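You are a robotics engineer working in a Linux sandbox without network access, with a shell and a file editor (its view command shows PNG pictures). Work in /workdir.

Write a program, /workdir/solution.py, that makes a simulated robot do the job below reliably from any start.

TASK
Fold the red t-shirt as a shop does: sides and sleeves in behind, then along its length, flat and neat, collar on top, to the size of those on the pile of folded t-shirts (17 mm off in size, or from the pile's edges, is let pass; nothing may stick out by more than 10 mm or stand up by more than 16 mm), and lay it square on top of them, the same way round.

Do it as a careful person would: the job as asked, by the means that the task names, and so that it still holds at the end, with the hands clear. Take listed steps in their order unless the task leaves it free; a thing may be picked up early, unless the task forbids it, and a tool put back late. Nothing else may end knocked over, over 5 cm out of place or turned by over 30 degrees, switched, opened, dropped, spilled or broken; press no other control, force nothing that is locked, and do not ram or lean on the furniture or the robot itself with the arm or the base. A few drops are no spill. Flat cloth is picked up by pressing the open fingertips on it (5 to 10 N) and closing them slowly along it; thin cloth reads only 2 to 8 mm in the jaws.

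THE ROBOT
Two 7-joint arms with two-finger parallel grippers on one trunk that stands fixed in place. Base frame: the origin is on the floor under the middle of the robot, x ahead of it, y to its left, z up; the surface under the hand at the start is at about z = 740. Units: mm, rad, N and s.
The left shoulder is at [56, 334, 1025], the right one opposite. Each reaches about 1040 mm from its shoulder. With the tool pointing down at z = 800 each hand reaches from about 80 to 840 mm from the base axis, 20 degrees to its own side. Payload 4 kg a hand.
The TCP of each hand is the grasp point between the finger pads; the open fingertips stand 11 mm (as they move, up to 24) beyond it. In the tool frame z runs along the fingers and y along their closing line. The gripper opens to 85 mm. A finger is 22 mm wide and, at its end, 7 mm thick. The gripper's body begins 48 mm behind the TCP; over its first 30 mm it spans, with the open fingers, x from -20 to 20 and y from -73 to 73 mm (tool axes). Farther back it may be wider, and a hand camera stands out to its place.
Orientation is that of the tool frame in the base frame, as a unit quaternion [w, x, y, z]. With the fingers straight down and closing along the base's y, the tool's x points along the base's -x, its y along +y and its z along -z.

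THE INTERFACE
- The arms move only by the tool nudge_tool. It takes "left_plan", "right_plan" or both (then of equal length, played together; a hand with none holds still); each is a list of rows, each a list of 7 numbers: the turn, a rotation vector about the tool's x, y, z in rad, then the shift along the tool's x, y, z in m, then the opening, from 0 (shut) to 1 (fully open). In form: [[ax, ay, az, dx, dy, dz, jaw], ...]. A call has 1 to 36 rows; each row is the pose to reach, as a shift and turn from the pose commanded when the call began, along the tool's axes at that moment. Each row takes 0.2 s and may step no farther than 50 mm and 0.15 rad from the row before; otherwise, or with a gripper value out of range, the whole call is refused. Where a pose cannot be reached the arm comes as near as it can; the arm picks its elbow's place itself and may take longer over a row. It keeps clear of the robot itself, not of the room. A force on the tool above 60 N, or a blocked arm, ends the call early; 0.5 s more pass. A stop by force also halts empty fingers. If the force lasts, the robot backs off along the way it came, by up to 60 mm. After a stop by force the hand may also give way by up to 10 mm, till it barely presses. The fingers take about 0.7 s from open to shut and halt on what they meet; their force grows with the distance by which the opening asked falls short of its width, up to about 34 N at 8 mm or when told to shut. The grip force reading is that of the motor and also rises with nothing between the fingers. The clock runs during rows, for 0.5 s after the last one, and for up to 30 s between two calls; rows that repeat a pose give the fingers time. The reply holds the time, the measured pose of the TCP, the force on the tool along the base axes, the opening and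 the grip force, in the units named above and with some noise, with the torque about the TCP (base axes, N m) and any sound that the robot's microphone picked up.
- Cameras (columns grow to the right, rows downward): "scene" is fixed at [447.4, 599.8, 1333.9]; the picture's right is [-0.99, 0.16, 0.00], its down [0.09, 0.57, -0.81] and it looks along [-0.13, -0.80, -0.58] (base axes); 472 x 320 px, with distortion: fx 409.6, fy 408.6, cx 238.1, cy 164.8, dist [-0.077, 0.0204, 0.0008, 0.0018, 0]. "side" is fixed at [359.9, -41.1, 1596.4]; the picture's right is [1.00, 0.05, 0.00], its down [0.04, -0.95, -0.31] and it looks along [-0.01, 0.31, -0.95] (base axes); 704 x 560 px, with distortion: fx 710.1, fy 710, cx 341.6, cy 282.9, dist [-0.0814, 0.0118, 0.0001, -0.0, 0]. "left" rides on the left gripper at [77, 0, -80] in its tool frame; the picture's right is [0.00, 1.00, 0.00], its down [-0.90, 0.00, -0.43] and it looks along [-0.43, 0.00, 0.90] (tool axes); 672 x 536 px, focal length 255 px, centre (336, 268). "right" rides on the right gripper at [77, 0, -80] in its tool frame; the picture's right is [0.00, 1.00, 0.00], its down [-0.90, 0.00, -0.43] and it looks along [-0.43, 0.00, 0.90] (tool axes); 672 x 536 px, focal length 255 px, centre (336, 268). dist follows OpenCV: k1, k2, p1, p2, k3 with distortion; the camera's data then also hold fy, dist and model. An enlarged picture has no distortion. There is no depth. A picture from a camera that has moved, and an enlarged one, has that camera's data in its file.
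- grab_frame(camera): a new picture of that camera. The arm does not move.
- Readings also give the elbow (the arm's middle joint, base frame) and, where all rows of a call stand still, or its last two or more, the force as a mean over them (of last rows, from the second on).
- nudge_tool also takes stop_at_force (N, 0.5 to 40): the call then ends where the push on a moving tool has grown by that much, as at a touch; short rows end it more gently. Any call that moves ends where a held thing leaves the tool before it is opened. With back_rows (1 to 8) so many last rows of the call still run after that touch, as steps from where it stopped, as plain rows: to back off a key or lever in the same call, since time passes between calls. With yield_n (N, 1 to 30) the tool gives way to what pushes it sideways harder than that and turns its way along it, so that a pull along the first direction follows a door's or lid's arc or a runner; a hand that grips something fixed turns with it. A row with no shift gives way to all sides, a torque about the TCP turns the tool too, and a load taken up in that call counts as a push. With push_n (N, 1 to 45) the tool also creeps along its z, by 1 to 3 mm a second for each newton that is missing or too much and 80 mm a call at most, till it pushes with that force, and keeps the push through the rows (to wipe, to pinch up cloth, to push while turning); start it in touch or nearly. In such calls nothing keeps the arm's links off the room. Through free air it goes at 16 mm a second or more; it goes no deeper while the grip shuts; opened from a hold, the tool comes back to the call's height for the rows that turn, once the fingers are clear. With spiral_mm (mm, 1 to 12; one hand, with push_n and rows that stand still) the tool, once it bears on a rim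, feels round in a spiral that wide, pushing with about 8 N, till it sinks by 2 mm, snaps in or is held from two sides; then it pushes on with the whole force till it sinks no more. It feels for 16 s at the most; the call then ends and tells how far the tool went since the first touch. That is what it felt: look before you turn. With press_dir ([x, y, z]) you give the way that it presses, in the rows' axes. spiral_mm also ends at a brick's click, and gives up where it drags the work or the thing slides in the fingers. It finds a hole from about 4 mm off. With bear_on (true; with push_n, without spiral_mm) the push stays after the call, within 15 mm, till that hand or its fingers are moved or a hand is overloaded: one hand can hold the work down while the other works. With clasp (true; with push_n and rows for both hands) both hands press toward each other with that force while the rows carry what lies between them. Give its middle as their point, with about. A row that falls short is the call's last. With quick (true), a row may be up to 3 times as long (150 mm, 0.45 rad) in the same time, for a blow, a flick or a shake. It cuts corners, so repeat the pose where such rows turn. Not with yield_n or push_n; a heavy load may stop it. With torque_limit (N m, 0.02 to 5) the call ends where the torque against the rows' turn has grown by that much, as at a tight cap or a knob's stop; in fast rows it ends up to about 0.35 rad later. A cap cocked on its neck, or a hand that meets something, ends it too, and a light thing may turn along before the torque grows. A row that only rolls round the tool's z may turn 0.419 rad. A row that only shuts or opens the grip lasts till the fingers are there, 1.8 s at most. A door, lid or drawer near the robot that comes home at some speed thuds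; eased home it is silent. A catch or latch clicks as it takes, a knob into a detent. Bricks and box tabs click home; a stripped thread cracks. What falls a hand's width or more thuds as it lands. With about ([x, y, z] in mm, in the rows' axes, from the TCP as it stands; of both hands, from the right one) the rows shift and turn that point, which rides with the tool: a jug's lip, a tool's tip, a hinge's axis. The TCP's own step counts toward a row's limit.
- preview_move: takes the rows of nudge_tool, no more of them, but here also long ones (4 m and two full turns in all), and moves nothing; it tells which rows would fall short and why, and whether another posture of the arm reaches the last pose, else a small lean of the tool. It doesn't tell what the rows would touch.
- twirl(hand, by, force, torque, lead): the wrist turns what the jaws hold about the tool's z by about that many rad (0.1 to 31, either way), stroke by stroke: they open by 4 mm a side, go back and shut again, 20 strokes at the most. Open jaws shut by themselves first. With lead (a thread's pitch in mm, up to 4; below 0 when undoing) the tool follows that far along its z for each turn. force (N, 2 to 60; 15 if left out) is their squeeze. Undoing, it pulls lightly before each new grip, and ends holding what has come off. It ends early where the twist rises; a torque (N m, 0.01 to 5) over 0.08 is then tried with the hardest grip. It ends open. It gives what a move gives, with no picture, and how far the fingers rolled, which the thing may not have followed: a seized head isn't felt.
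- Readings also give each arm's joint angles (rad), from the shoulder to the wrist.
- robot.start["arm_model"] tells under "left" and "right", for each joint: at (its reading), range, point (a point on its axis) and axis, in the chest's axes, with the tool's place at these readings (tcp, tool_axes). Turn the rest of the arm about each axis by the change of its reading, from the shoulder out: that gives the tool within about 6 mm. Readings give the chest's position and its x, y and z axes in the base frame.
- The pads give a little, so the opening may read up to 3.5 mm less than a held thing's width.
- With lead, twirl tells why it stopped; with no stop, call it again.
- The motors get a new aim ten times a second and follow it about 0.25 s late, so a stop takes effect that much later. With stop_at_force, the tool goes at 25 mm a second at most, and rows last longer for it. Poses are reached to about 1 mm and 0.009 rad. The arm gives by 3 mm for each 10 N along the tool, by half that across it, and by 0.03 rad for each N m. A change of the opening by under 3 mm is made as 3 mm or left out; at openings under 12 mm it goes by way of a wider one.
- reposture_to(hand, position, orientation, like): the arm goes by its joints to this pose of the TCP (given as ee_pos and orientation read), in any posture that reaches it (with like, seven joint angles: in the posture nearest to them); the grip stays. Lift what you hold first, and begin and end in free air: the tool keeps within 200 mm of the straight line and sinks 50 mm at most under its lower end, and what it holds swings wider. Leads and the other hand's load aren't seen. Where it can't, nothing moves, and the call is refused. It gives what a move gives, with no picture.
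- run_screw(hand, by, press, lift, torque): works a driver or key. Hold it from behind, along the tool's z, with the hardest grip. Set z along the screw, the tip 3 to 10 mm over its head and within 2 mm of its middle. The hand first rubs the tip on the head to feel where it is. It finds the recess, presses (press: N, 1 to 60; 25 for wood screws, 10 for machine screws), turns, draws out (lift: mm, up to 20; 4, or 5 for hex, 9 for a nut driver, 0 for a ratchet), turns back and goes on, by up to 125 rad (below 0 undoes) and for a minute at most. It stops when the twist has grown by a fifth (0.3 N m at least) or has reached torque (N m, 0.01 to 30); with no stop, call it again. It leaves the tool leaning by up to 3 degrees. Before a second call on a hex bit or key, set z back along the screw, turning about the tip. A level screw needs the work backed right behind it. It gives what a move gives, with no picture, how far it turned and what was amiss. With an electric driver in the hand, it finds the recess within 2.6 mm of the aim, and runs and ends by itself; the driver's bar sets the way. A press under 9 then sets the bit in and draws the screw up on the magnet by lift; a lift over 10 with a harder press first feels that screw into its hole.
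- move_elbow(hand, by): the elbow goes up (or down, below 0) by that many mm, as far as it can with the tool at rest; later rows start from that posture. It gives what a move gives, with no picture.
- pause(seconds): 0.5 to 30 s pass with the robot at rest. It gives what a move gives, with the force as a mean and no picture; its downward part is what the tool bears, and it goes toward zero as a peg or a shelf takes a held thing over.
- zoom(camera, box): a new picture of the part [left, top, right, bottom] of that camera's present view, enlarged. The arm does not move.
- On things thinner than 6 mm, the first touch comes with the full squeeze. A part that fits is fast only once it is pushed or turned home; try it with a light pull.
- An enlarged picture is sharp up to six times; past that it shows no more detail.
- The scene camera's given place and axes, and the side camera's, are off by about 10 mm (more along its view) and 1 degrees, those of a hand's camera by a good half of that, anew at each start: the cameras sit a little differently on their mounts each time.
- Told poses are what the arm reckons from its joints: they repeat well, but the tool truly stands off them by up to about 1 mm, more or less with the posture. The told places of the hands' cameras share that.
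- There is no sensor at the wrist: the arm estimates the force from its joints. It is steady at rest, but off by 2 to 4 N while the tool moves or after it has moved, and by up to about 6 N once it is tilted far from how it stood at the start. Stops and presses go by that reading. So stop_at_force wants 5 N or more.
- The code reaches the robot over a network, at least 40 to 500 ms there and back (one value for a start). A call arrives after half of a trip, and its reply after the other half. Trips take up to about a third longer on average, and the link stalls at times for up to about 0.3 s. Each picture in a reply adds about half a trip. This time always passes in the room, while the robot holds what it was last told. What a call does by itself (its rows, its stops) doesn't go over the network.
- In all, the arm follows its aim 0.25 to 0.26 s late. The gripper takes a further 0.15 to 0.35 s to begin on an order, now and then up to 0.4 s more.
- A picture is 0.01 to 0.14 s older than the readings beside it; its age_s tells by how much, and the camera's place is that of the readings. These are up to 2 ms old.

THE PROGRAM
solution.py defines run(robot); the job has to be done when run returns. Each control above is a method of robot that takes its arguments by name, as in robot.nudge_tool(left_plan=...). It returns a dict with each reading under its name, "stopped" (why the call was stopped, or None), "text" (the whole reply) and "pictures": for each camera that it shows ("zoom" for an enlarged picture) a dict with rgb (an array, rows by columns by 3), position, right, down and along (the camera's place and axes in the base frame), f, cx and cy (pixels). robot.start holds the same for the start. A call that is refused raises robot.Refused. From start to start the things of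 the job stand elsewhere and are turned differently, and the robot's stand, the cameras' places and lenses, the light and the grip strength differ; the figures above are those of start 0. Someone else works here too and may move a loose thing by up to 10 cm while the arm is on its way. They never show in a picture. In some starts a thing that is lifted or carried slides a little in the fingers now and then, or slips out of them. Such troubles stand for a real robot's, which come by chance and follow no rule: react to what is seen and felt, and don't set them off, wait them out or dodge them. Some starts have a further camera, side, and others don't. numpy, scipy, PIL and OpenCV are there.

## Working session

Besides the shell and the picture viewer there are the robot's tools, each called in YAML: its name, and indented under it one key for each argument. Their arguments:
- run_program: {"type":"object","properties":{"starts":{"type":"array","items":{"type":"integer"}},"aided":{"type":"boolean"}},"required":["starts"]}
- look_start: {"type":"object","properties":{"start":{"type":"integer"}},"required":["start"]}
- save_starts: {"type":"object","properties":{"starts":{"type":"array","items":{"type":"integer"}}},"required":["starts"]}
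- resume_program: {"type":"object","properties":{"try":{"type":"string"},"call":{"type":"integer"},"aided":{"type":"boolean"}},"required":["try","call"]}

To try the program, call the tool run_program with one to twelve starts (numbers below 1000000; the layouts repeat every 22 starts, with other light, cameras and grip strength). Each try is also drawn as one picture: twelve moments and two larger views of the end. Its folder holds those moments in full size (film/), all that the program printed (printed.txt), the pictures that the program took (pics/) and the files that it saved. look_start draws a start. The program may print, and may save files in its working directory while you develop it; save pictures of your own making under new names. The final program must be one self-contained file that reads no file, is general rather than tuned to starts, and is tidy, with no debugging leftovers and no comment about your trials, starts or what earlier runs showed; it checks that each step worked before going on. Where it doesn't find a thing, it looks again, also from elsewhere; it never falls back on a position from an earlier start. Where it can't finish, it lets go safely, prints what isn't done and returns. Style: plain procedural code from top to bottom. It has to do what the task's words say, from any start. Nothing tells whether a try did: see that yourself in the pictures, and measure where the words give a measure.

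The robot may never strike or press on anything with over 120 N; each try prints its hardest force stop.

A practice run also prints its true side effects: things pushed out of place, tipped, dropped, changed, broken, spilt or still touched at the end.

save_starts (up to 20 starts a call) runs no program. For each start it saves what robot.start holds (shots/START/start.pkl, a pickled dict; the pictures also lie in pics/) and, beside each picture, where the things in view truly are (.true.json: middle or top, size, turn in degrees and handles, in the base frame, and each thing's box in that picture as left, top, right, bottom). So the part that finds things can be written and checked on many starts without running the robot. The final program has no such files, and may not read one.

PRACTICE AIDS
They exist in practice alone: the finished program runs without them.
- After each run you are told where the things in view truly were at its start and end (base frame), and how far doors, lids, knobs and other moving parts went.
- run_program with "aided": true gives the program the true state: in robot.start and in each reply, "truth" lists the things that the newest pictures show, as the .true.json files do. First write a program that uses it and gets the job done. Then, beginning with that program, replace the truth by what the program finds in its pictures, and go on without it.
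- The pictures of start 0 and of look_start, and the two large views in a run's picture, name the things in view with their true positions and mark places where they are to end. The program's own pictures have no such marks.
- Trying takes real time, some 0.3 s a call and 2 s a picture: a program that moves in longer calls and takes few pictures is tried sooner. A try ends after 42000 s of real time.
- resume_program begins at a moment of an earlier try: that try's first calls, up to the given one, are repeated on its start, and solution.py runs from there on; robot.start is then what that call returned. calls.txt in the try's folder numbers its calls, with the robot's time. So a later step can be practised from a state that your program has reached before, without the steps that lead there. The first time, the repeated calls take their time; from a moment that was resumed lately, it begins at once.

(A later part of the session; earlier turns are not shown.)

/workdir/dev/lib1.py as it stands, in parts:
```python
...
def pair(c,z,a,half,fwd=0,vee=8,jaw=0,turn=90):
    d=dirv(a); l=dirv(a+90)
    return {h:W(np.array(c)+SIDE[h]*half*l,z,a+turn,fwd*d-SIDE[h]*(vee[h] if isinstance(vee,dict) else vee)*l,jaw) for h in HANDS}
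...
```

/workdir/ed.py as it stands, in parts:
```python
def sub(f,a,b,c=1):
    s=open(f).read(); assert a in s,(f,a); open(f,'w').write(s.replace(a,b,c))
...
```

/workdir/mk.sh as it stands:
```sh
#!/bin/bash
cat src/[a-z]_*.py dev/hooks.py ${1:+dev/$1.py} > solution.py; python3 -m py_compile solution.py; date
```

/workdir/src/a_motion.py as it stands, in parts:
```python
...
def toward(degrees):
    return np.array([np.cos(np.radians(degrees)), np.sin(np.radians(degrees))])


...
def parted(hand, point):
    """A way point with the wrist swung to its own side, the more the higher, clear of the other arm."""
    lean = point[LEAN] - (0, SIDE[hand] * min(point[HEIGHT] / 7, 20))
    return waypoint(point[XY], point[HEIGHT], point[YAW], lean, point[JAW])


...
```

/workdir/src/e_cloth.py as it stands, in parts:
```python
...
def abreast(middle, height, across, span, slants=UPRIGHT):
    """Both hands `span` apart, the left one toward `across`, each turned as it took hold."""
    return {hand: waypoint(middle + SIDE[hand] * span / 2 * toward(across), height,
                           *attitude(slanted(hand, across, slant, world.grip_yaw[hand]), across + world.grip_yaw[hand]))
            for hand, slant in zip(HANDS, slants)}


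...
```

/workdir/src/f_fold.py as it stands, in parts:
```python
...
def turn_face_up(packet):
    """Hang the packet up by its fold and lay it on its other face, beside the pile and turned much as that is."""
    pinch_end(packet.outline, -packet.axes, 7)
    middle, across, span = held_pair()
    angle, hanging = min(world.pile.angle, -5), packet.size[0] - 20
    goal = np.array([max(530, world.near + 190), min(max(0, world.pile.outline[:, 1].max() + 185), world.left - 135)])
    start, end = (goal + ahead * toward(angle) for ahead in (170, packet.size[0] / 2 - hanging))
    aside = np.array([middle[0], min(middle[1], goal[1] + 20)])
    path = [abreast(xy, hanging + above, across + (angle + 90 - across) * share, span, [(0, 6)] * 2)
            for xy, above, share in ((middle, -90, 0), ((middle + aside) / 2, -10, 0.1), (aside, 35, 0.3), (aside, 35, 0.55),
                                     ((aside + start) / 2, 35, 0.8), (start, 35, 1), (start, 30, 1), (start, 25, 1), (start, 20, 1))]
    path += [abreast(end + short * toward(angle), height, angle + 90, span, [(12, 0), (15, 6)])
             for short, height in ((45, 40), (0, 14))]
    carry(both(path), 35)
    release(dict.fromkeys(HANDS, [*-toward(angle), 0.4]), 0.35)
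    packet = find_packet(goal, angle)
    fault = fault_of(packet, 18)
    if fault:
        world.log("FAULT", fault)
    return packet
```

```bash
cd /workdir && cat src/e_cloth.py dev/hooks.py
```

```text
# ---------------------------------------------------------------- handling cloth

def holds(hand):
    return world.at[hand][JAW] == 0 and world.reading[hand + "_gripper_width"] > 0.5


def both(pairs):
    """A list of {hand: way point} as {hand: list of way points}."""
    return {hand: [pair[hand] for pair in pairs] for hand in pairs[0]}


def pair_of(left_xy, right_xy):
    """Two spots as their middle, the direction from the right one to the left one, and their distance."""
    return ((left_xy + right_xy) / 2, nearest_turn(heading(left_xy - right_xy), 90, 360),
            np.linalg.norm(left_xy - right_xy))


def held_pair():
    return pair_of(world.at["left"][XY], world.at["right"][XY])


def slanted(hand, across, slant, grip_yaw):
    """The rotation of one hand of a pair whose fingers point (ahead, toward the other hand) by so many degrees."""
    return (Rotation.from_euler("ZYX", [across, SIDE[hand] * slant[1], -slant[0]], degrees=True)
            * tool_rotation(grip_yaw, (0, 0)))


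def abreast(middle, height, across, span, slants=UPRIGHT):
    """Both hands `span` apart, the left one toward `across`, each turned as it took hold."""
    return {hand: waypoint(middle + SIDE[hand] * span / 2 * toward(across), height,
                           *attitude(slanted(hand, across, slant, world.grip_yaw[hand]), across + world.grip_yaw[hand]))
            for hand, slant in zip(HANDS, slants)}


def pinch(spots, inward, gather=0.0):
    """Press the open fingertips on the cloth and shut them, going inward by `gather` meanwhile.

    After a miss, once more with a wider bite."""
    move({hand: [parted(hand, changed(spot, 150)), changed(spot, 55)] for hand, spot in spots.items()})
    for _ in range(2):
        paths = {}
        for hand, spot in spots.items():
            width_rise, closing_rise = abs(tool_pose(hand, spot)[1].as_matrix()[2, :2])
            low = changed(spot, 9 * width_rise + (3 + 25 * spot[JAW]) * closing_rise)
            paths[hand] = [changed(low, 14), low, low, changed(low, shift=gather * inward[hand]),
                           changed(low, shift=gather * inward[hand], jaw=0)]
        move(paths, [14, 7.5, 7.5, 7.5, 7.5])
        spots = {hand: changed(spot, -1, 8 * inward[hand], min(spot[JAW] + 0.2, 1))
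                 for hand, spot in spots.items() if not holds(hand)}
        if not spots:
            return
        move({hand: [changed(spot, 25, jaw=0), changed(spot, 25), changed(spot, 25)] for hand, spot in spots.items()})
    raise Setback("the cloth wasn't caught")


def pinch_edge(left_xy, right_xy, inward, height=0.0, slants=UPRIGHT, gather=0.0):
    """Pinch two spots on one edge, the jaws closing across that edge."""
    middle, across, span = pair_of(left_xy, right_xy)
    world.grip_yaw = {hand: nearest_turn(0, -30 * SIDE[hand] - (across + LAY_ANGLE + 90) / 2, 180) for hand in HANDS}
    spots = abreast(middle, height, across, span, slants)
    pinch({hand: changed(spot, jaw=0.42) for hand, spot in spots.items()}, dict.fromkeys(HANDS, inward), gather)


def pinch_sides(left_xy, right_xy, height=0.0, slants=UPRIGHT, gather=0.0):
    """Pinch two opposite edges, the jaws closing along the line between the hands."""
    middle, across, span = pair_of(left_xy, right_xy)
    world.grip_yaw = dict.fromkeys(HANDS, -90)
    spots = abreast(middle, height, across, span, slants)
    pinch({hand: changed(spot, jaw=0.45) for hand, spot in spots.items()},
          {hand: -SIDE[hand] * toward(across) for hand in HANDS}, gather)


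def carry(paths, step=45):
    move(paths, step)
    if not all(holds(hand) for hand in paths):
        raise Setback("the cloth slipped out")


def release(aways, jaw=0.3):
    """Open the jaws and draw each hand away in its direction, which lays the pinched edge down."""
    paths = {}
    for hand, away in aways.items():
        opened, away = changed(world.at[hand], jaw=jaw), unit(away)
        paths[hand] = [opened] + [changed(opened, way * away[2], way * away[:2]) for way in (12, 30, 70)]
    move(paths)


def stand_back(hands):
    """Open these hands and take them aside one by one; a hand that can't move yet is tried again."""
    for hand in 2 * list(hands):
        with suppress(Setback, world.robot.Refused):
            world.reading = world.robot.nudge_tool(**{hand + "_plan": [[0, 0, 0, 0, 0, 0, 0.5]]})
            world.at[hand][JAW] = 0.5
            move({hand: [risen(hand), parked(hand)]})


def let_go():
    """Bring whatever still hangs from the hands down on the free part of the table, and stand back."""
    holding = [hand for hand in HANDS if holds(hand)]
    stand_back(hand for hand in HANDS if hand not in holding)
    if holding:
        shift = world.place - np.mean([world.at[hand][XY] for hand in holding], axis=0)
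        over = {hand: changed(risen(hand), shift=shift) for hand in holding}
        with suppress(Setback, world.robot.Refused):
            move({hand: [point, changed(point, 60 - point[HEIGHT])] for hand, point in over.items()})
        stand_back(holding)


# ---------------------------------------------------------------- spreading the shirt out

def corner_spot(hand, corner):
    yaw = nearest_turn(heading(corner.inward) + 90, heading(corner.spot - SHOULDER[hand][:2]), 180)
    return waypoint(corner.spot, 0, yaw, jaw=0.4)


def depth_in_pile(xy):
    """How far inside the pile's outline a spot lies; below 0 outside it."""
    return cv2.pointPolygonTest(world.pile.outline.astype(np.float32), tuple(xy), True)


def on_free_table(xy):
    return (world.near + 10 < xy[0] < min(world.far - 45, 900) and xy[1] < world.left - 10
            and depth_in_pile(xy) < -45 and xy[1] > world.pile.middle[1] - 100)


def free_corners(shirt):
    corners = [corner for corner in corners_of(shirt) if on_free_table(corner.spot)]
    if not corners:
        raise Setback("no corner of the shirt lies within reach")
    return corners


def fetch(shirt):
    """Bring the shirt from on or behind the pile back to the folding place, with the right hand."""
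    normals = inward_normals(shirt.outline, 14)
    edges = [SimpleNamespace(spot=spot, inward=inward) for spot, inward in zip(shirt.outline + 35 * normals, normals)
             if on_free_table(spot) or depth_in_pile(spot) > 25]
    if not edges:
        raise Setback("the shirt lies out of reach")
    edge = min(edges, key=lambda edge: np.linalg.norm(edge.spot - world.place))
    spot = changed(corner_spot("right", edge), (PILE_HEIGHT + 2) * (depth_in_pile(edge.spot) > 0), jaw=0.9)
    pinch({"right": spot}, {"right": edge.inward})
    carry({"right": [changed(spot, 380), waypoint(world.place - (0, 100), 400), waypoint(world.place + (0, 100), 30)]})
    release({"right": UP}, 0.5)
    find_pile(world.pile.middle)


def lay_toward_robot():
    """Lift what both hands hold till it hangs free, and lay it down trailing behind them."""
    middle, across, span = held_pair()
    world.grip_yaw = {hand: world.at[hand][YAW] - across for hand in HANDS}
    end = np.array([max(world.near + 40, 320), min(world.place[1] + 30, world.left - 40 - span / 2)])
    start = np.array([min(world.far - 110, 810), end[1]])
    carry(both([abreast(middle, 150, across, span), abreast((middle + start) / 2, 400, (across + 90) / 2, span),
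                abreast(start, 420, 90, span), abreast(start, 420, 90, span), abreast(start, 400, 90, span),
                abreast(end, 15, 90, span)]))
    release(dict.fromkeys(HANDS, UP), 0.45)
    world.last_held = [world.at[hand][XY] for hand in HANDS]


def draw_out(shirt):
    """Draw the shirt out by a cuff or another corner, take its farthest corner too, and lay it down spread."""
    corners = free_corners(shirt)
    cuff = stitched_edge(shirt, corners, 35, 115)
    first = max(cuff or corners, key=lambda corner: np.linalg.norm(corner.tip - shirt.outline.mean(0)) / 300 + max(
        stitched_share(shirt, corner.index - 30, corner.index - 4),
        stitched_share(shirt, corner.index + 4, corner.index + 30)))
    move({"right": changed(parked("right"), shift=(0, min(0, first.spot[1])))})
    pinch({"left": corner_spot("left", first)}, {"left": first.inward})
    end = np.array([world.place[0] - 30, min(world.place[1] + 230, world.left - 70)])
    start, yaw = end - (0, 430), world.at["left"][YAW]
    carry({"left": [waypoint(shirt.outline.mean(0), 250, yaw), waypoint(start, 480), waypoint(start, 480),
                    waypoint(start, 440), waypoint(end, 25)]})
    corners = free_corners(find_shirt(end - (0, 240)))
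    second = max(corners, key=lambda corner: np.linalg.norm(corner.tip - end) + 0.3 * corner.turn, default=None)
    if second is None or np.linalg.norm(second.spot - end) < 220:
        raise Setback("the shirt didn't draw out")
    pinch({"right": corner_spot("right", second)}, {"right": second.inward})
    lay_toward_robot()


def spread_by_tip(shirt):
    """Take the corner that hung lowest and the farther of those held last, and lay the shirt down anew."""
    corners = free_corners(shirt)
    tip = max(corners, key=lambda corner: corner.tip[0] + 0.5 * min(corner.turn, 90))
    held = max(world.last_held, key=lambda xy: np.linalg.norm(xy - tip.tip))
    other = min(corners, key=lambda corner: np.linalg.norm(corner.tip - held))
    if np.linalg.norm(tip.spot - other.spot) < 220:
        raise Setback("no two corners lie far enough apart")
    taken = dict(zip(HANDS, sorted((tip, other), key=lambda corner: -corner.spot @ toward(80))))
    pinch({hand: corner_spot(hand, taken[hand]) for hand in HANDS}, {hand: taken[hand].inward for hand in HANDS})
    lay_toward_robot()


def lay_across(sign, hanging):
    """Lift what both hands hold till it hangs free, and lay it across the table, to the right if sign is 1."""
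    middle, across, span = held_pair()
    way, final = sign * toward(LAY_ANGLE), LAY_ANGLE + 90
    end = world.place + (hanging - SHIRT_LENGTH / 2) * way
    start, turning = end - (hanging + 45) * way, np.array([500, 50])
    path = [abreast(middle + 40 * unit(turning - middle), 160, across, span)]
    path += [abreast(turning, hanging + 45, angle, span)
             for angle in np.linspace(across, final, 2 + int(abs(across - final) / 20))]
    path += [abreast(start, hanging + above, final, span + 6) for above in (40, 35, 30, 25, 20)]
    path = [{hand: parted(hand, point) for hand, point in pair.items()} for pair in path]
    path += [abreast(end - short * way, height, final, span + 6, [(-trailing * sign, 0)] * 2)
             for short, height, trailing in ((28, 75, 10), (28, 45, 20), (28, 22, 20), (0, 8, 20))]
    carry(both(path))
    release(dict.fromkeys(HANDS, [*way, 2]), 0.35)


def hem_of(shirt):
    return stitched_edge(shirt, free_corners(shirt), 1.6 * BODY_HALF, 2.16 * BODY_HALF)


def lay_by_hem(shirt):
    """Hang the shirt up by the two corners of its hem, which opens the shoulders."""
    first, second = hem_of(shirt)
    along, inward = frame(heading(second.tip - first.tip))
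    spots = [second.tip + 13 * inward - 15 * along, first.tip + 13 * inward + 15 * along]
    pinch_edge(*sorted(spots, key=lambda xy: -xy @ toward(65)), inward)
    lay_across(1, SHIRT_LENGTH - 18)


def lay_by_shoulders(shirt):
    """Hang the open shirt up by its shoulders, which smooths the body and lets the sleeves drop."""
    places = np.array([[12 - reach_at(shirt.local, 0, -1, out, 3), out] for out in (SHOULDER_HOLD, -SHOULDER_HOLD)])
    pinch_edge(*sorted(shirt.origin + places @ shirt.axes, key=lambda xy: -xy @ toward(65)), shirt.axes[0])
    lay_across(-1, SHIRT_LENGTH - places[:, 0].mean())


def turn_over(shirt):
    """Hang the open shirt up by its hem and turn it round before laying it down."""
    spots = [shirt.origin + np.array([reach_at(shirt.local, 0, 1, 0.9 * out) - 20, out]) @ shirt.axes
             for out in (14 - BODY_HALF, BODY_HALF - 14)]
    spots.sort(key=lambda xy: -xy @ toward(130))
    pinch_sides(*spots, 0, [(18 * SIDE[hand] * unit(spots[0] - spots[1])[0], 0) for hand in HANDS])
    lay_across(1, SHIRT_LENGTH - 18)


def flat_pose(shirt, angles=range(0, 360, 6)):
    """Fit the flat shirt's pattern; adds its origin, its axes and the outline in those axes."""
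    shirt.origin, shirt.angle = fit_pattern(shirt.outline, FLAT_SHIRT, angles)
    shirt.axes = frame(shirt.angle)
    shirt.local = (shirt.outline - shirt.origin) @ shirt.axes.T
    return shirt


def edges_in_place(shirt):
    """Whether the shirt lies open, with its sleeves out, and flat: all its edges on the pattern's."""
    edge = evenly(FLAT_SHIRT, 6)
    gaps, (level, out) = cKDTree(shirt.local).query(edge)[0], edge.T
    shoulders, body = gaps[(level < 100) & (abs(out) < 130)], gaps[level > 215]
    lies_open = shoulders.max() < 30 and np.percentile(gaps[(level > 215) & (level < 340)], 80) < 22
    sleeves_out = min(reach_at(shirt.local, 1, sign, SLEEVE_LEVEL - 10, 20) for sign in (1, -1)) > BODY_HALF + 18
    return lies_open, sleeves_out, shoulders.max() < 14 and body.max() < 22 and np.percentile(body, 85) < 13


def next_step(shirt, done):
    """What to do with the shirt after the steps done so far; None once it lies ready for folding."""
    far_off = np.linalg.norm(shirt.outline.mean(0) - SHOULDER["left"][:2]) > 880
    if far_off or max(map(depth_in_pile, shirt.outline[::5])) > 30:
        return fetch
    lies_open, sleeves_out, lies_flat = edges_in_place(shirt)
    if lies_open and shirt.printed > 1500:
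        return turn_over
    off_place = np.linalg.norm(shirt.origin + SHIRT_LENGTH / 2 * shirt.axes[0] - world.place)
    if lies_flat and sleeves_out and abs(shirt.angle - LAY_ANGLE) < 15 and off_place < 50:
        return None
    fitting = {lay_by_shoulders: lies_open and done[-1] is not lay_by_shoulders,
               lay_by_hem: hem_of(shirt),
               spread_by_tip: done[-1] in (draw_out, spread_by_tip) and shirt.area > 70000}
    return next((step for step, fits in fitting.items() if fits and done[-2:] != [step, step]), draw_out)


def spread_out():
    """Work on the shirt till it lies flat, face down and across the table."""
    done = [survey]
    for _ in range(14):
        try:
            shirt = flat_pose(find_shirt(world.place + (20, -30), 340))
            step = next_step(shirt, done)
            if step is None:
                return shirt
            done.append(step)
            step(shirt)
        except Setback as setback:
            print("Taking hold anew:", setback)
            done.append(let_go)
            let_go()
    raise Setback("the shirt doesn't come to lie flat")




# ================================================================ dev hooks
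import time as _time, sys as _sys, traceback as _tb, pickle as _pk
np.set_printoptions(precision=1, suppress=True, linewidth=200)
_T0=_time.time()
def _log(*a): print('[%s %.0fs r%.0f]'%(getattr(world,'calls',0),world.reading['time_s'],_time.time()-_T0),*[round(x,1) if isinstance(x,float) else (x.round(1).tolist() if isinstance(x,np.ndarray) else x) for x in a])
world.log=_log
class _Spy:
    def __init__(s,r): s._r=r; s.start=r.start; s.Refused=r.Refused; world.calls=0; s.saved={}
    def __getattr__(s,n):
        def f(**k):
            r=getattr(s._r,n)(**k); world.calls+=1
            if n=='nudge_tool':
                ex=[l[:200] for l in r['text'].split('\n') if not l.strip().startswith(('left_','right_','chest','time_s','stops so far','left joints','right joints'))]
                if ex: _log('  NOTE',ex,r['left_ee_pos'],r['right_ee_pos'],np.array(r['left_joint angles']),np.array(r['right_joint angles']))
                F=max(np.linalg.norm(r[h+'_ft_force']) for h in HANDS)
                if F>20: _log('  FORCE',r['left_ft_force'],r['right_ft_force'])
            if n=='zoom':
                s.saved[world.calls]={k:v for k,v in vars(world).items() if k not in('robot','reading','log','peek')}; s.saved[world.calls]['at']=dict(world.at)
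                _pk.dump(s.saved,open('world.pkl','wb'))
                for t in r.get('truth',[]):
                    if 'red' in t['name'] and hasattr(world,'place'): _log('  truth',np.array(t['own_corners']).astype(int).tolist(),t['neck'],'open',t['lies_open'],'top',t['top_z'],'corners',np.array(t['corners']).astype(int)[:,:2].tolist())
            return r
        return f
def _wrap(name,after=None):
    g=globals()[name]
    def f(*a,**k):
        if after is None: _log(name)
        r=g(*a,**k)
        if after: _log(' ',name,*after(r,*a))
        return r
    globals()[name]=f
for _n in 'draw_out spread_by_tip lay_by_hem lay_by_shoulders turn_over fold_length lay_on_pile fetch slide_pile'.split(): _wrap(_n)
_wrap('pinch',lambda r,sp,*a:[(h[0],sp[h][:2].round().tolist(),world.reading[h+'_gripper_width'],world.reading[h+'_ft_force'][2]) for h in sp])
_wrap('camera_correction',lambda r,*a:[world.dbg[0],np.round(world.dbg[1:],2).tolist()])
_wrap('find_pile',lambda r,*a:[world.pile.middle,float(world.pile.angle),world.pile.size,world.place,float(world.near),float(world.far),float(world.left)])
_wrap('edges_in_place',lambda r,s:[*map(bool,r),'area',s.area,'print',s.printed,s.origin,float(s.angle),[int(reach_at(s.local,1,g,SLEEVE_LEVEL)) for g in(1,-1)]])
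_PILES=[[531.0, -301.0, 25.0], [638.0, -524.0, 21.0], [587.0, -322.0, -2.0], [441.0, -292.0, -18.0], [576.0, -537.0, 27.0], [540.0, -384.0, -24.0], [529.0, -536.0, 14.0], [638.0, -275.0, -24.0], [386.0, -342.0, 17.0], [580.0, -483.0, -20.0], [449.0, -464.0, 1.0], [676.0, -420.0, 22.0], [465.0, -430.0, 32.0], [545.0, -408.0, -23.0], [497.0, -727.0, -25.0], [611.0, -383.0, 22.0], [664.0, -405.0, -2.0], [537.0, -431.0, -7.0], [636.0, -457.0, 11.0], [566.0, -488.0, 7.0], [526.0, -443.0, -16.0], [572.0, -369.0, 9.0]]
def _fp(r,*a):
    o=[r.middle,float(r.angle),r.size,'w',[int(reach_at(r.local,1,1,t)+reach_at(r.local,1,-1,t)) for t in(-95,0,80)]]
    if len(a)>2 and a[2]:
        P=_PILES[world.layout]; l=(r.outline-P[:2])@frame(P[2]).T; o+=['vs true pile',l.min(0),l.max(0),float(r.angle-P[2])]
    return o
_wrap('find_packet',_fp)
def _sv(r):
    world.layout=int(np.argmin(np.linalg.norm(np.array(_PILES)[:,:2]-world.pile.middle,axis=1))); world.variant=world.layout%2
    P=_PILES[world.layout]; return ['layout',world.layout,'variant',world.variant,'err',world.pile.middle-P[:2],float(world.pile.angle-P[2])]
_wrap('survey',_sv)
_pinch=pinch
def pinch(spots,*a):
    try: _pinch(spots,*a)
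    except Setback: _log('  pinch failed',{h:s.round().tolist() for h,s in spots.items()}); raise
def _peek(half=190,drop=60):
    c=world.robot.start['pictures'].get('scene') or world.robot.grab_frame(camera='scene')['pictures']['scene']; p=(np.array(world.reading['left_ee_pos'])+world.reading['right_ee_pos'])/2-[0,0,drop]-c['position']
    d=p@c['along']; u=np.array([p@c['right'],p@c['down']])*c['f']/d+[c['cx'],c['cy']]; r=half*c['f']/d
    try: world.robot.zoom(camera='scene',box=np.clip(np.r_[u-r,u+r],0,list(c['rgb'].shape[1::-1])*2).astype(int).tolist())
    except Exception as e: print('peek',e)
world.peek=_peek
ATTEMPTS=1
_next=next_step
def next_step(shirt,done):
    r=_next(shirt,done)
    if r and len(done)>8 and ATTEMPTS==1: raise RuntimeError('dev cut')
    return r
_carry=carry
def carry(paths,step=45):
    if _sys._getframe(1).f_code.co_name!='turn_face_up': return _carry(paths,step)
    for a,b in ((0,9),(9,11)):
        _carry({h:p[a:b] for h,p in paths.items()},step); _peek(170,80 if a==0 else 20)
_run=run
def run(robot):
    try: _run(_Spy(robot))
    except Exception: _tb.print_exc(file=_sys.stdout)
    print("\n"*3000)
```

```bash
cd /workdir && cat src/b_vision.py src/c_shapes.py src/d_look.py
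```

```text
# ---------------------------------------------------------------- pictures

def camera_pose(picture, correction):
    """Place and axes (as columns) of the right hand's camera, put right by a turn and a shift."""
    axes = np.array([picture["right"], picture["down"], picture["along"]], float).T
    return picture["position"] + axes @ correction[3:], axes @ Rotation.from_rotvec(correction[:3]).as_matrix()


def pixels_of(picture, points):
    place, axes = camera_pose(picture, world.correction)
    seen = (points - place) @ axes
    return picture["f"] * seen[..., :2] / np.maximum(seen[..., 2:], 1) + [picture["cx"], picture["cy"]]


def top_view(picture, middle, half, height):
    """The picture laid on a level plane, 1 mm a pixel: pixel (column, row) lies at corner + (x, y)."""
    corner = np.round(np.subtract(middle, half))
    size = np.broadcast_to(2 * np.asarray(half), 2)
    x, y = np.meshgrid(corner[0] + np.arange(size[0]), corner[1] + np.arange(size[1]))
    pixels = pixels_of(picture, np.dstack([x, y, np.full(x.shape, TABLE_Z + height)]))
    return cv2.remap(picture["rgb"], (pixels - 0.5).astype(np.float32), None, cv2.INTER_LINEAR), corner


def balanced(image):
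    """Colours as multiples of the grey table's."""
    colours = image[::4, ::4].reshape(-1, 3).astype(np.float32)
    greys = colours[(colours.min(1) > 35) & (colours.max(1) < 1.55 * colours.min(1))]
    table = np.median(greys, axis=0) if len(greys) else np.float32(128)
    return cv2.GaussianBlur(image.astype(np.float32), (0, 0), 1.0) / table


def largest_patch(mask):
    """The largest patch of a mask, with its holes filled, and its outline, anticlockwise."""
    mask = cv2.morphologyEx(mask.astype(np.uint8), cv2.MORPH_OPEN, np.ones((3, 3), np.uint8))
    outline = max(cv2.findContours(mask, cv2.RETR_EXTERNAL, cv2.CHAIN_APPROX_NONE)[0],
                  key=cv2.contourArea, default=None)
    if outline is None or cv2.contourArea(outline) < 4000:
        return None, None
    patch = cv2.drawContours(np.zeros_like(mask), [outline], 0, 1, -1)
    return patch, outline[::int(np.sign(cv2.contourArea(outline, True))), 0].astype(float)


def is_teal(red, green, blue):
    return (green > 1.35 * red + 0.02) & (blue > 1.25 * red) & (green > 0.9 * blue)


def pile_in(picture, middle, half):
    """The shape of the teal shirt on top of the pile, or None."""
    image, corner = top_view(picture, middle, half, PILE_HEIGHT - 15)
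    _, outline = largest_patch(is_teal(*cv2.split(balanced(image))))
    return None if outline is None else folded_shape(outline + corner - ROUNDING * inward_normals(outline, 8))


def relief(pictures, middle, half, base):
    """Heights over a base from two views, 1 mm a pixel and 0 where the views don't agree."""
    heights, likeness = np.arange(0, 60, 2.0), []
    for height in heights:
        weaves = []
        for picture in pictures:
            image, corner = top_view(picture, middle, half, base + height)
            shade = np.log(image[..., 0].astype(np.float32) + 8)
            weave = cv2.GaussianBlur(shade, (0, 0), 0.7) - cv2.GaussianBlur(shade, (0, 0), 3)
            weaves.append(weave / np.sqrt(cv2.GaussianBlur(weave ** 2, (0, 0), 4) + 1e-6))
        likeness.append(cv2.GaussianBlur(weaves[0] * weaves[1], (0, 0), 6))
    sure = np.max(likeness, axis=0) - np.median(likeness, axis=0) > 0.4
    return cv2.medianBlur((heights[np.argmax(likeness, axis=0)] * sure).astype(np.uint8), 9), corner


def camera_correction(pictures, middle):
    """The camera's error on its mount: what makes the rays to like spots in all pictures meet."""
    sift = cv2.SIFT_create(nfeatures=2500, contrastThreshold=0.004)
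    spots = []
    for picture in pictures:
        image, corner = top_view(picture, middle, 220, 30)
        seen = cv2.erode((image.max(2) > 0).astype(np.uint8), np.ones((15, 15), np.uint8))
        keys, looks = sift.detectAndCompute(image.max(2), seen)
        xy = corner + [key.pt for key in keys]
        place, axes = camera_pose(picture, world.correction)
        spots.append((xy, looks, (np.c_[xy, np.full(len(xy), TABLE_Z + 30)] - place) @ axes))
    pairs = []
    for a in range(len(pictures)):
        for b in range(a):
            matches = cv2.BFMatcher().knnMatch(spots[a][1], spots[b][1], k=2)
            i, j = np.array([(m.queryIdx, m.trainIdx) for m, rival in matches
                             if m.distance < 0.8 * rival.distance], int).reshape(-1, 2).T
            close = np.linalg.norm(spots[a][0][i] - spots[b][0][j], axis=1) < 45
            pairs.append((a, b, spots[a][2][i[close]], spots[b][2][j[close]]))
    usual = np.array([0.01, 0.01, 0.01, 5, 5, 5])

    def meetings(share):
        """By how much each pair of rays misses, and how high the pairs meet on the whole."""
        cameras = [camera_pose(picture, share * usual) for picture in pictures]
        gaps, heights = [], []
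        for a, b, rays_a, rays_b in pairs:
            rays_a, rays_b, apart = rays_a @ cameras[a][1].T, rays_b @ cameras[b][1].T, cameras[b][0] - cameras[a][0]
            normal = np.cross(rays_a, rays_b)
            size = np.linalg.norm(normal, axis=1)
            gaps.extend(normal @ apart / size)
            heights.extend(cameras[a][0][2] + rays_a[:, 2] * np.sum(np.cross(apart, rays_b) * normal, 1) / size ** 2)
        return np.array(gaps), np.median(heights) - TABLE_Z

    def costs(share, scale):
        gaps, height = meetings(share)
        return np.r_[share, height - PILE_FACE, scale * np.sign(gaps) * np.sqrt(np.log1p((gaps / scale) ** 2))]

    if sum(len(rays) for *_, rays in pairs) < 60:
        return None
    share = np.zeros(6)
    for scale in (4, 0.7):
        share = least_squares(costs, share, args=(scale,)).x
    gaps = abs(meetings(share)[0])
    world.dbg = ([len(p[2]) for p in pairs], np.median(gaps), *(share * usual)[3:])
    return share * usual if np.median(gaps) < 1.2 else None


def table_edges(picture, pile_y):
    """The table's near, far and left edge: the first long straight changes of colour."""
    image, corner = top_view(picture, (600, pile_y + 650), 500, 0)
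    shade = np.log(balanced(image) + 0.1)

    def first_edge(band, start, way):
        change = abs(np.median(band[:, 12:] - band[:, :-12], axis=0)).max(1)[start - 6::way]
        reach = np.argmax(np.append(change[:-1], 1) > 0.08)
        return start + way * (reach + np.argmax(change[reach:reach + 30]))

    near, far = (first_edge(shade[80:560], 480, way) for way in (-1, 1))
    left = first_edge(shade[:, near + 120:far - 40].swapaxes(0, 1), 300, 1)
    return corner[0] + near, corner[0] + far, corner[1] + left


def red_shirt(picture, middle, half, height):
    """What a picture shows of the red shirt: outline, seams, and how much of its print."""
    image, corner = top_view(picture, middle, half, height)
    red, green, blue = cv2.split(balanced(image))
    on_table = corner[1] + np.arange(len(image))[:, None] < world.left + 90
    cloth = (red > 1.5 * green + 0.02) & (red > 1.5 * blue) & (green < 1.6 * blue + 0.03) & on_table
    pink = (red > 1.12 * green) & (green > 0.85) & (red > 1.15) & (blue > 0.85 * green) & on_table
    pink = cv2.morphologyEx(pink.astype(np.uint8), cv2.MORPH_OPEN, np.ones((7, 7), np.uint8)) > 0
    patch, outline = largest_patch(cloth | pink)
    if patch is None:
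        return None
    seams = cv2.morphologyEx(np.log(red + 0.05), cv2.MORPH_BLACKHAT, np.ones((13, 13), np.uint8))
    teal = cv2.erode(is_teal(red, green, blue).astype(np.uint8), np.ones((17, 17), np.uint8))
    return SimpleNamespace(pile_showing=(teal * cv2.dilate(patch, np.ones((41, 41), np.uint8))).sum() > 100,
                           outline=evenly(outline + corner, 2), area=float(patch.sum()), corner=corner,
                           seams=seams * (cloth & ~pink), printed=float((pink * patch).sum()), image=image)


# ---------------------------------------------------------------- outlines

def evenly(loop, spacing):
    """Points at even steps round a closed line."""
    loop = np.vstack([loop, loop[:1]])
    length = np.append(0, np.cumsum(np.linalg.norm(np.diff(loop, axis=0), axis=1)))
    marks = np.arange(0, length[-1], spacing)
    return np.c_[np.interp(marks, length, loop[:, 0]), np.interp(marks, length, loop[:, 1])]


def inward_normals(loop, span):
    along = np.roll(loop, -span, 0) - np.roll(loop, span, 0)
    return along[:, ::-1] * [-1, 1] / np.maximum(np.linalg.norm(along, axis=1, keepdims=True), 1e-9)


def frame(degrees):
    """Rows: the direction and the one to the left of it."""
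    return np.array([toward(degrees), toward(degrees + 90)])


def corners_of(shirt):
    """The outline's convex corners in order, each with the spot to pinch and the way in."""
    outline = shirt.outline
    before, after = outline - np.roll(outline, 14, 0), np.roll(outline, -14, 0) - outline
    turn = nearest_turn(heading(after.T) - heading(before.T), 0, 360)
    rivals = np.max([np.roll(turn, k) for k in range(-18, 19) if k], axis=0)
    inward = inward_normals(outline, 14)
    return [SimpleNamespace(index=i, turn=turn[i], tip=outline[i], inward=inward[i],
                            spot=outline[i] + 17 * inward[i])
            for i in np.flatnonzero((turn > 35) & (turn >= rivals) & (turn != np.roll(turn, 1)))]


def stitched_share(shirt, first, last):
    """How much of the outline from one index to another has a hem's stitching beside it."""
    count = len(shirt.outline)
    run = np.arange(first, first + (last - first) % count) % count
    depths = np.arange(5, 25)[:, None]
    spots = shirt.outline[run, None] + depths * inward_normals(shirt.outline, 6)[run, None] - shirt.corner
    strip = cv2.remap(shirt.seams, spots.astype(np.float32), None, cv2.INTER_LINEAR)
    strip = cv2.blur(strip, (1, 13))
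    return float(np.mean(strip[:, 3:-3].max(1) - strip.min(1) > 0.065))


def stitched_edge(shirt, corners, shortest, longest):
    """The two corners with the plainest straight, stitched edge of such a length between them, or None."""
    best, best_share = None, 0.55
    for a in corners:
        for b in corners:
            if not shortest < np.linalg.norm(b.tip - a.tip) < longest or min(a.turn, b.turn) < 50:
                continue
            edge = np.roll(shirt.outline, -a.index, 0)[:(b.index - a.index) % len(shirt.outline)]
            if abs((edge - a.tip) @ toward(heading(b.tip - a.tip) + 90)).max() < 0.09 * longest:
                share = stitched_share(shirt, a.index, b.index)
                if share > best_share:
                    best, best_share = (a, b), share
    return best


def fit_pattern(outline, pattern, angles):
    """Origin and angle at which most of a pattern's edge lies on the outline."""
    edge = evenly(pattern, 6)
    edge_normals, normals = inward_normals(edge, 1), inward_normals(outline, 4)
    best = (-1, None, None)
    for angle in angles:
        i, j = np.nonzero(edge_normals @ frame(angle) @ normals[::3].T > np.cos(np.radians(14)))
        cells = np.round((outline[::3][j] - edge[i] @ frame(angle)) / 8).astype(int) + 200
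        voted = np.unique(np.c_[i, cells] @ [160000, 400, 1]) % 160000
        votes = cv2.GaussianBlur(np.bincount(voted, minlength=160000).reshape(400, 400).astype(np.float32), (3, 3), 0)
        if votes.max() > best[0]:
            best = (votes.max(), 8.0 * (np.array(divmod(votes.argmax(), 400)) - 200), angle)
    _, origin, angle = best
    tree = cKDTree(np.c_[outline, 20 * normals])
    for _ in range(12):
        arms = edge @ frame(angle)
        gap, nearest = tree.query(np.c_[origin + arms, 20 * edge_normals @ frame(angle)])
        normal, weight = normals[nearest], 1 / (1 + (gap / 8) ** 2)
        slopes = np.c_[normal, np.radians(arms[:, 0] * normal[:, 1] - arms[:, 1] * normal[:, 0])]
        miss = np.sum((outline[nearest] - origin - arms) * normal, axis=1)
        change = np.linalg.lstsq(slopes * weight[:, None], miss * weight, rcond=None)[0]
        origin, angle = origin + change[:2], angle + change[2]
    return origin, nearest_turn(angle, -90, 360)


def reach_at(local, axis, sign, at, band=8):
    """How far an outline reaches along +-axis where its other coordinate is about `at`."""
    return np.max(sign * local[abs(local[:, 1 - axis] - at) < band, axis], initial=-1000)


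def folded_shape(outline, collar_near=None):
    """Middle, collar direction and size of a folded shirt; the fold's end is the straight one."""
    (x, y), sides, angle = cv2.minAreaRect(outline.astype(np.float32))

    def unevenness(way):
        local = (outline - (x, y)) @ frame(way).T
        return np.ptp([reach_at(local, 0, 1, at, 3) + reach_at(local, 0, 1, -at, 3) for at in range(0, 76, 5)])

    if collar_near is None:
        collar_near = max(angle + 90 * (sides[1] > sides[0]) + np.array([0, 180]), key=unevenness)
    angle = nearest_turn(angle, collar_near, 90)
    local = (outline - (x, y)) @ frame(angle).T
    marks = np.arange(-80, 71, 10)
    spine = [(reach_at(local, 1, 1, at) - reach_at(local, 1, -1, at)) / 2 for at in marks]
    angle = nearest_turn(angle + np.degrees(np.polyfit(marks, spine, 1)[0]), 0, 360)
    local = outline @ frame(angle).T
    middle = (local.min(0) + local.max(0)) / 2
    return SimpleNamespace(middle=middle @ frame(angle), angle=angle, axes=frame(angle),
                           size=np.ptp(local, axis=0), local=local - middle, outline=outline)


# ---------------------------------------------------------------- looking

def viewpoint(camera_xy, camera_height, yaw, tilt):
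    """The right hand's way point that brings its camera to a place."""
    lean = tilt * toward(yaw)
    tip = np.array([*camera_xy, camera_height]) - tool_rotation(yaw, lean).apply([77, 0, -104])
    return waypoint(tip, tip[2], yaw, lean, 1.0)


def close_up(middle, half, height):
    """An enlarged picture of a level square from where the right hand is."""
    position, rotation = measured_pose("right")
    right, down, along = rotation.apply([[0, 1, 0], [-0.902, 0, -0.4315], [-0.4315, 0, 0.902]])
    camera = dict(world.robot.start["pictures"]["right"], position=position + rotation.apply([77, 0, -80]),
                  right=right, down=down, along=along)
    square = np.array([[middle[0] + a * half, middle[1] + b * half, TABLE_Z + height]
                       for a in (-1, 1) for b in (-1, 1)])
    pixels = np.clip(pixels_of(camera, square), 0, camera["rgb"].shape[1::-1]).astype(int)
    world.reading = {**world.reading, **world.robot.zoom(camera="right", box=np.r_[pixels.min(0), pixels.max(0)].tolist())}
    return world.reading["pictures"]["zoom"]


def look_down(middle, half, height=0.0):
    """Bring the right hand's camera over a square, the left hand aside unless it holds, and take it."""
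    camera_height = np.clip(height + 2 * half, 360, 560)
    camera_xy = np.minimum(middle, (540 + (560 - camera_height) / 2, -20 + (560 - camera_height) / 2))
    view = viewpoint(camera_xy, camera_height, 0, 10 + 0.6 * heading((camera_height, middle[0] - camera_xy[0])))
    goals = {"right": view} if holds("left") else {"left": parked("left"), "right": view}
    with suppress(Setback):
        move({hand: [risen(hand), goal + (risen(hand) - goal) * (0.3 if hand == "left" else 0.7), goal]
              for hand, goal in goals.items()})
    for hand, goal in goals.items():
        if is_twisted(hand) and world.at[hand][HEIGHT] > 120:
            untwist(hand)
        if abs(world.at[hand] - goal).max() > 10:
            move({hand: [risen(hand), goal]})
    return close_up(middle, half, height)


def search_places(middle):
    """Where to look for a thing: where it should be, twice, then all along the table."""
    return [middle, middle] + [np.array([540, y]) for y in (-150, -550, 200)]


def find(outline_in, middle, half, height, name):
    """Look until a thing is seen whole, and give what outline_in(picture, middle, half) made of it."""
    for place in search_places(middle):
        for _ in range(3):
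            thing = outline_in(look_down(place, half, height), place, half)
            if thing is None:
                break
            if abs(thing.outline - place).max() < half - 4:
                return thing
            place, half = (thing.outline.min(0) + thing.outline.max(0)) / 2, min(half + 50, 340)
        half = 340
    raise Setback(f"{name} can't be found")


def find_shirt(middle, half=320, height=3.0):
    return find(lambda *view: red_shirt(*view, height), middle, half, height, "the red shirt")


def find_pile(middle):
    """Find the pile, and choose the place beside it where the shirt is folded."""
    world.pile = find(pile_in, middle, 170, PILE_HEIGHT, "the pile")
    clear_of_pile = world.pile.outline[:, 1].max() + 60 + SHIRT_LENGTH / 2
    world.place = np.array([max(530, world.near + 235),
                            min(max(105, clear_of_pile), world.left - 35 - SHIRT_LENGTH / 2)])


def survey():
    """Take up the working posture, calibrate the hand camera, and find the table and the pile."""
    for hand in HANDS:
        untwist(hand)
    middle = find(pile_in, np.array([540, -400]), 340, PILE_HEIGHT, "the pile").middle
    for _ in range(3):
        pictures = []
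        for offset, height, yaw, tilt in (((0, 0), 330, 0, 10), ((-20, 120), 350, -75, 15),
                                          ((-70, -70), 330, 60, 25), ((-130, 60), 300, 0, 35)):
            move({"right": viewpoint(middle + offset, height, yaw, tilt)})
            pictures.append(close_up(middle, 150, PILE_HEIGHT))
        correction = camera_correction(pictures, middle)
        if correction is not None:
            break
    else:
        raise Setback("the hand camera can't be calibrated")
    world.correction = correction
    move({"right": viewpoint((500, min(middle[1] + 400, 0)), 570, 0, 21)})
    overview = world.robot.grab_frame(camera="right")["pictures"]["right"]
    world.near, world.far, world.left = table_edges(overview, middle[1])
    find_pile(middle)
```

```bash
cd /workdir && cat dry.py ed.py sm.py lf.py; ls runs | tail -20; ls dev
```

```text
# kinematic dry run of every step on all layouts with faked sight
import glob,sys,numpy as np,json,traceback
from types import SimpleNamespace as NS
from scipy.spatial.transform import Rotation as R
S={}; exec(''.join(open(f).read() for f in sorted(glob.glob('src/[a-z]_*.py'))),S); w=S['world']
np.set_printoptions(precision=0,suppress=True)
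def line(h,p,r):
    a=r.apply([0,0,1]); W=p-310*a; O=S['SHOULDER'][h]; d=min(np.linalg.norm(W-O),734); o=(W-O)/np.linalg.norm(W-O); b=np.arccos(np.clip((d*d+314**2-421**2)/(2*d*314),-1,1))
    E=W-314*(o*np.cos(b)-S['unit']([0,0,1]-o*o[2])*np.sin(b)); return np.vstack([np.linspace(x,y,20) for x,y in((O,E),(E,W),(W,p-80*a))])
class Bot:
    class Refused(Exception): pass
    def __init__(s): s.p={h:np.array([400,380.*g,1024]) for h,g in S['SIDE'].items()}; s.r={h:S['tool_rotation'](0,(0,0)) for h in s.p}; s.rows=0; s.gap={}; s.q7={}
    def rd(s): return dict(stopped=None,text='',time_s=0,**{h+k:v for h in s.p for k,v in(('_ee_pos',s.p[h]),('_orientation',np.roll(s.r[h].as_quat(),1)),('_gripper_width',4),('_joint angles',[0,1,0,1,0,1,0]))})
    def nudge_tool(s,**k):
        old={h:(s.p[h],s.r[h]) for h in s.p}
        for h in s.p:
            if h+'_plan' in k:
                P=np.array(k[h+'_plan'],float); d=np.diff(np.vstack([np.zeros(7),P]),axis=0)
                assert len(P)<=36 and np.linalg.norm(d[:,3:6],axis=1).max()<=.05
                rs=R.from_rotvec(np.vstack([np.zeros(3),P[:,:3]])); assert (rs[:-1].inv()*rs[1:]).magnitude().max()<=.15
                s.p[h]=s.p[h]+s.r[h].apply(P[-1,3:6]*1000); s.r[h]=s.r[h]*rs[-1]; n=len(P)
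        import sys as _s; f=_s._getframe(); st=[]
        while f: st.append(f.f_code.co_name); f=f.f_back
        name=next((x for x in st if x in('look_down','pat','carry_packet','fold_length','turn_face_up','fold_side','turn_over','lay_by_shoulders','slide_pile','fetch')),'-')
        for t in range(n):
            L=[line(h,*(old[h] if h+'_plan' not in k else (old[h][0]+old[h][1].apply(np.array(k[h+'_plan'][t][3:6])*1000),old[h][1]*R.from_rotvec(k[h+'_plan'][t][:3])))) for h in s.p]
            for h,l in zip(s.p,L):
                if h+'_plan' in k:
                    r=old[h][1]*R.from_rotvec(k[h+'_plan'][t][:3]); u=S['unit'](l[39]-l[20]); z=r.apply([0,0,1]); n5=S['unit'](np.cross(u,z)); 
                    s.q7[name]=max(s.q7.get(name,0),int(abs(np.degrees(np.arctan2(r.apply([1,0,0])@n5,-r.apply([0,1,0])@n5)))))
            Dm=np.linalg.norm(L[0][:,None]-L[1],axis=2); ij=np.unravel_index(Dm.argmin(),Dm.shape); s.gap[name]=min(s.gap.get(name,(999,)),(int(Dm.min()),int(ij[0]),int(ij[1]),L[0][-1].astype(int).tolist(),L[1][-1].astype(int).tolist()))
        s.rows+=n; return s.rd()
P=json.load(open('dev/piles.json')); P=P if isinstance(P,list) else list(P.values())
box=np.array([[-114,-94],[92,-94],[114,-52],[100,0],[114,52],[92,94],[-114,94.]])
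def shape(m,a): p=S['folded_shape'](S['evenly'](m+box@S['frame'](a),2),a); p.printed=4000; p.pile_showing=False; return p
for i,p in enumerate(P):
    if len(sys.argv)>1 and str(i) not in sys.argv[1:]: continue
    b=Bot(); out=[]; near=350 if i in(1,7,11,13,16,18) else 250; at=[np.array(p[:2],float)]
    vars(w).update(robot=b,reading=b.rd(),near=near,far=near+640,left={14:97,6:241,9:299,4:349,12:352}.get(i,400),variant=i%2,direct=0,pile_home=None,log=lambda *a:out.append(a) if a[0]=='slants' else 0)
    b.start=dict(__import__('pickle').load(open('shots/0/start.pkl','rb')))
    w.at={h:S['measured_waypoint'](h,0,1.) for h in b.p}
    S['close_up']=lambda *a:None; S['pile_in']=lambda *a:shape(at[0],p[2]); S['bump_on']=lambda *a:None
    S.setdefault('sp',S['slide_pile'])
    def slide(m,d): S['sp'](m,d); at[0]=at[0]+d*w.pile.axes[1]; out.append(('slide',round(d)))
    S['slide_pile']=slide
    def fp(m,a,base=0): S['look_down'](m,180,base); return shape(m,a)
    S['find_packet']=fp
    try:
        S['find_pile'](at[0]); ax=S['frame'](-85); o=w.place-216*ax[0]
        def sh(lo=-300,hi=300): q=S['FLAT_SHIRT'].astype(float); q[:,1]=q[:,1].clip(lo,hi); return S['flat_pose'](NS(outline=S['evenly'](o+q@ax,2)),[-85])
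        for f in 'lay_by_shoulders turn_over'.split(): S[f](sh()); S['look_down'](w.place,340)
        seq=[sh(hi=90),sh(-90,90),NS(outline=o+((sh(-90,90).outline-o)@ax.T).clip(None,230)@ax)]
        S['find_shirt']=lambda m,*a:(S['look_down'](m,*a),seq.pop(0))[1]
        S['lay_on_pile'](S['turn_face_up'](S['fold_length'](S['fold_sides'](sh())))); out.append(S['settle']())
        if w.pile_home is not None: S['red_shirt']=lambda *a:None; S['slide_pile_home'](); S['find_pile'](at[0])
        S['fetch'](shape(at[0],p[2])); S['let_go']()
    except Exception: traceback.print_exc()
    print(i,w.place,[o[1] if o and o[0]=='slants' else o for o in out],{k[:9]:v for k,v in b.gap.items() if v[0]<135 and k not in('look_down','lay_by_shoulders')},{k:v for k,v in b.q7.items() if v>140})
def sub(f,a,b,c=1):
    s=open(f).read(); assert a in s,(f,a); open(f,'w').write(s.replace(a,b,c))
def cut(f,a,b,new):
    s=open(f).read(); i=s.index(a); j=s.index(b,i) if b else len(s); open(f,'w').write(s[:i]+new+s[j:])
A,B,C,D,E,F,G=('src/'+n for n in ('a_motion.py','b_vision.py','c_shapes.py','d_look.py','e_cloth.py','f_fold.py','g_pile.py'))
H='dev/hooks.py'
# sm.py RUNGLOB : one-line step summary per try
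import sys,glob,re
for d in sorted(glob.glob('runs/'+sys.argv[1]),key=lambda s:int(re.findall(r'\d+',s)[-1])):
    o=[]; top=''
    for l in open(d+'/printed.txt'):
        l=l.strip(); m=re.match(r'\[(\d+) (\d+)s r(\d+)\]\s+(.*)',l); c,t=(m[1],m[4]) if m else ('',l)
        t=re.sub(r'(\d)\.\d+',r'\1',t).replace(', ',',')
        k=t.split(' ')[0]
        if not t: continue
        if k=='survey': o.append('L%s v%s'%(t.split()[2],t.split()[4]))
        elif k in('draw_out','spread_by_tip','lay_by_hem','lay_by_shoulders','lay_by_sleeves','turn_over'): o.append({'draw_out':'D','spread_by_tip':'T','lay_by_hem':'H','lay_by_shoulders':'s','lay_by_sleeves':'S','turn_over':'X'}[k]+c)
        elif k=='NOTE': o.append('!meet' if 'other arm' in t else '!block' if 'blocked' in t else '!left' if 'left the' in t or 'leaves' in t else '!'+t[7:70])
        elif k=='truth': top=re.search(r'top (\d+)',t)[1]
        elif k=='first': o.append('first'+c+t[6:])
        elif k=='sides': w=eval(t[6:].replace('] [','],['));o.append('strip%s %d+%d..%d+%d'%(c,w[0][0][0],w[0][1][0],w[0][0][-1],w[0][1][-1]))
        elif k=='find_packet': p=t.split(' '); o.append('P%s%s^%s'%(c,p[3],top)+(' vs'+''.join(p[9:]) if len(p)>8 else ''))
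        elif k in('pinch','edges_in_place','camera_correction','find_pile','fold_length','lay_on_pile') and 'failed' not in t: pass
        elif l.startswith(('File','~','^','Traceback','try:','fault =','lay_on_pile(','step =','if r and','Not done: the red')): pass
        else: o.append('<'+t[:int(sys.argv[2]) if len(sys.argv)>2 else 60].replace('Taking hold anew: ','')+'>')
    oo=[x for i,x in enumerate(o) if i==0 or x.lower()!=o[i-1].lower()]
    print(d.split('start')[-1]+':',' '.join(oo)[:1100])
# lf.py cols w GLOB... : all zooms from the strip to the first packet, plus the last packet
from tools import *
import re
fs=[];lab=[]
for g in sys.argv[3:]:
  for d in sorted(glob.glob('runs/'+g)):
    t=open(d+'/printed.txt').read(); W=sorted(pickle.load(open(d+'/world.pkl','rb')))
    F=dict(zip(W,sorted(glob.glob(d+'/pics/*zoom.png'),key=lambda s:int(re.findall(r'\d+',s)[-1]))[-len(W):]))
    a=re.findall(r'\[(\d+) [^\]]*\] sides',t); p=[int(x) for x in re.findall(r'\[(\d+) [^\]]*\]\s+find_packet',t)]
    if not a or not p: continue
    n=int(sys.argv[1]); cs=[c for c in W if int(a[-1])<=c<=p[0]]; cs=cs[-(n-1):]+[p[-1]]
    for c in cs: fs.append(F[c]); lab.append('%s:%d'%(d.split('start')[1],c))
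mont(fs,'tmp/m.jpg',int(sys.argv[1]),int(sys.argv[2]),lab)
038_start308
038_start49
038_start52
038_start57
038_start69
038_start70
038_start71
038_start77
039_start101
039_start330
039_start89
039_start90
039_start91
039_start92
039_start94
039_start95
039_start96
039_start97
039_start98
039_start99
_r.py
e1.py
e10.py
e11.py
e2.py
e3.py
e4.py
e5.py
e6.py
e7.py
e8.py
e9.py
f1.py
f2.py
f3.py
f4.py
g1.py
hooks.py
lib0.py
lib1.py
piles.json
resume_t.py
s1.py
s2.py
vis0.py
```

```bash
cd /workdir && cat > tmp/e.py <<'EOF'
from ed import *
sub(F,'''    path += [abreast(end + short * toward(angle)''','''    path[:3] = [{hand: parted(hand, point) for hand, point in pair.items()} for pair in path[:3]]
    path += [abreast(end + short * toward(angle)''')
EOF
PYTHONPATH=. python3 tmp/e.py && ./mk.sh && python3 dry.py 0 1 7 11 14 4 9 12 2>&1 | cut -c1-500
```

```text
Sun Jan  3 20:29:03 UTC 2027
0 [530 105] [array([ 0, 11]), None] {'turn_face': (134, 28, 39, [618, 99, 895], [443, 84, 895])} {'turn_over': 148, 'turn_face_up': 151}
1 [585 105] [array([ 9, 53]), None] {'turn_face': (110, 27, 39, [673, 99, 895], [498, 84, 895])} {'turn_over': 143, 'turn_face_up': 149}
4 [530.  98.] [array([ 6, 44]), None] {'turn_face': (134, 28, 39, [618, 92, 895], [443, 77, 895])} {'turn_over': 147, 'turn_face_up': 151}
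7 [585. 134.] [array([27, 11]), None] {'fold_leng': (133, 33, 39, [669, -63, 869], [520, -89, 870]), 'turn_face': (108, 27, 39, [673, 128, 895], [498, 113, 895])} {'turn_over': 143}
9 [530.  48.] [array([45, 26]), None] {} {'turn_over': 146}
11 [585 105] [array([12, 38]), None] {'turn_face': (110, 27, 39, [673, 99, 895], [498, 84, 895])} {'turn_over': 143, 'turn_face_up': 149}
12 [530. 100.] [array([ 0, 17]), None] {'turn_face': (134, 28, 39, [618, 95, 895], [443, 80, 895])} {'turn_over': 147, 'turn_face_up': 151}
14 [ 530. -154.] [('slide', 320), array([48, 23]), None, ('slide', -320)] {} {'look_down': 176, 'turn_over': 151}
```

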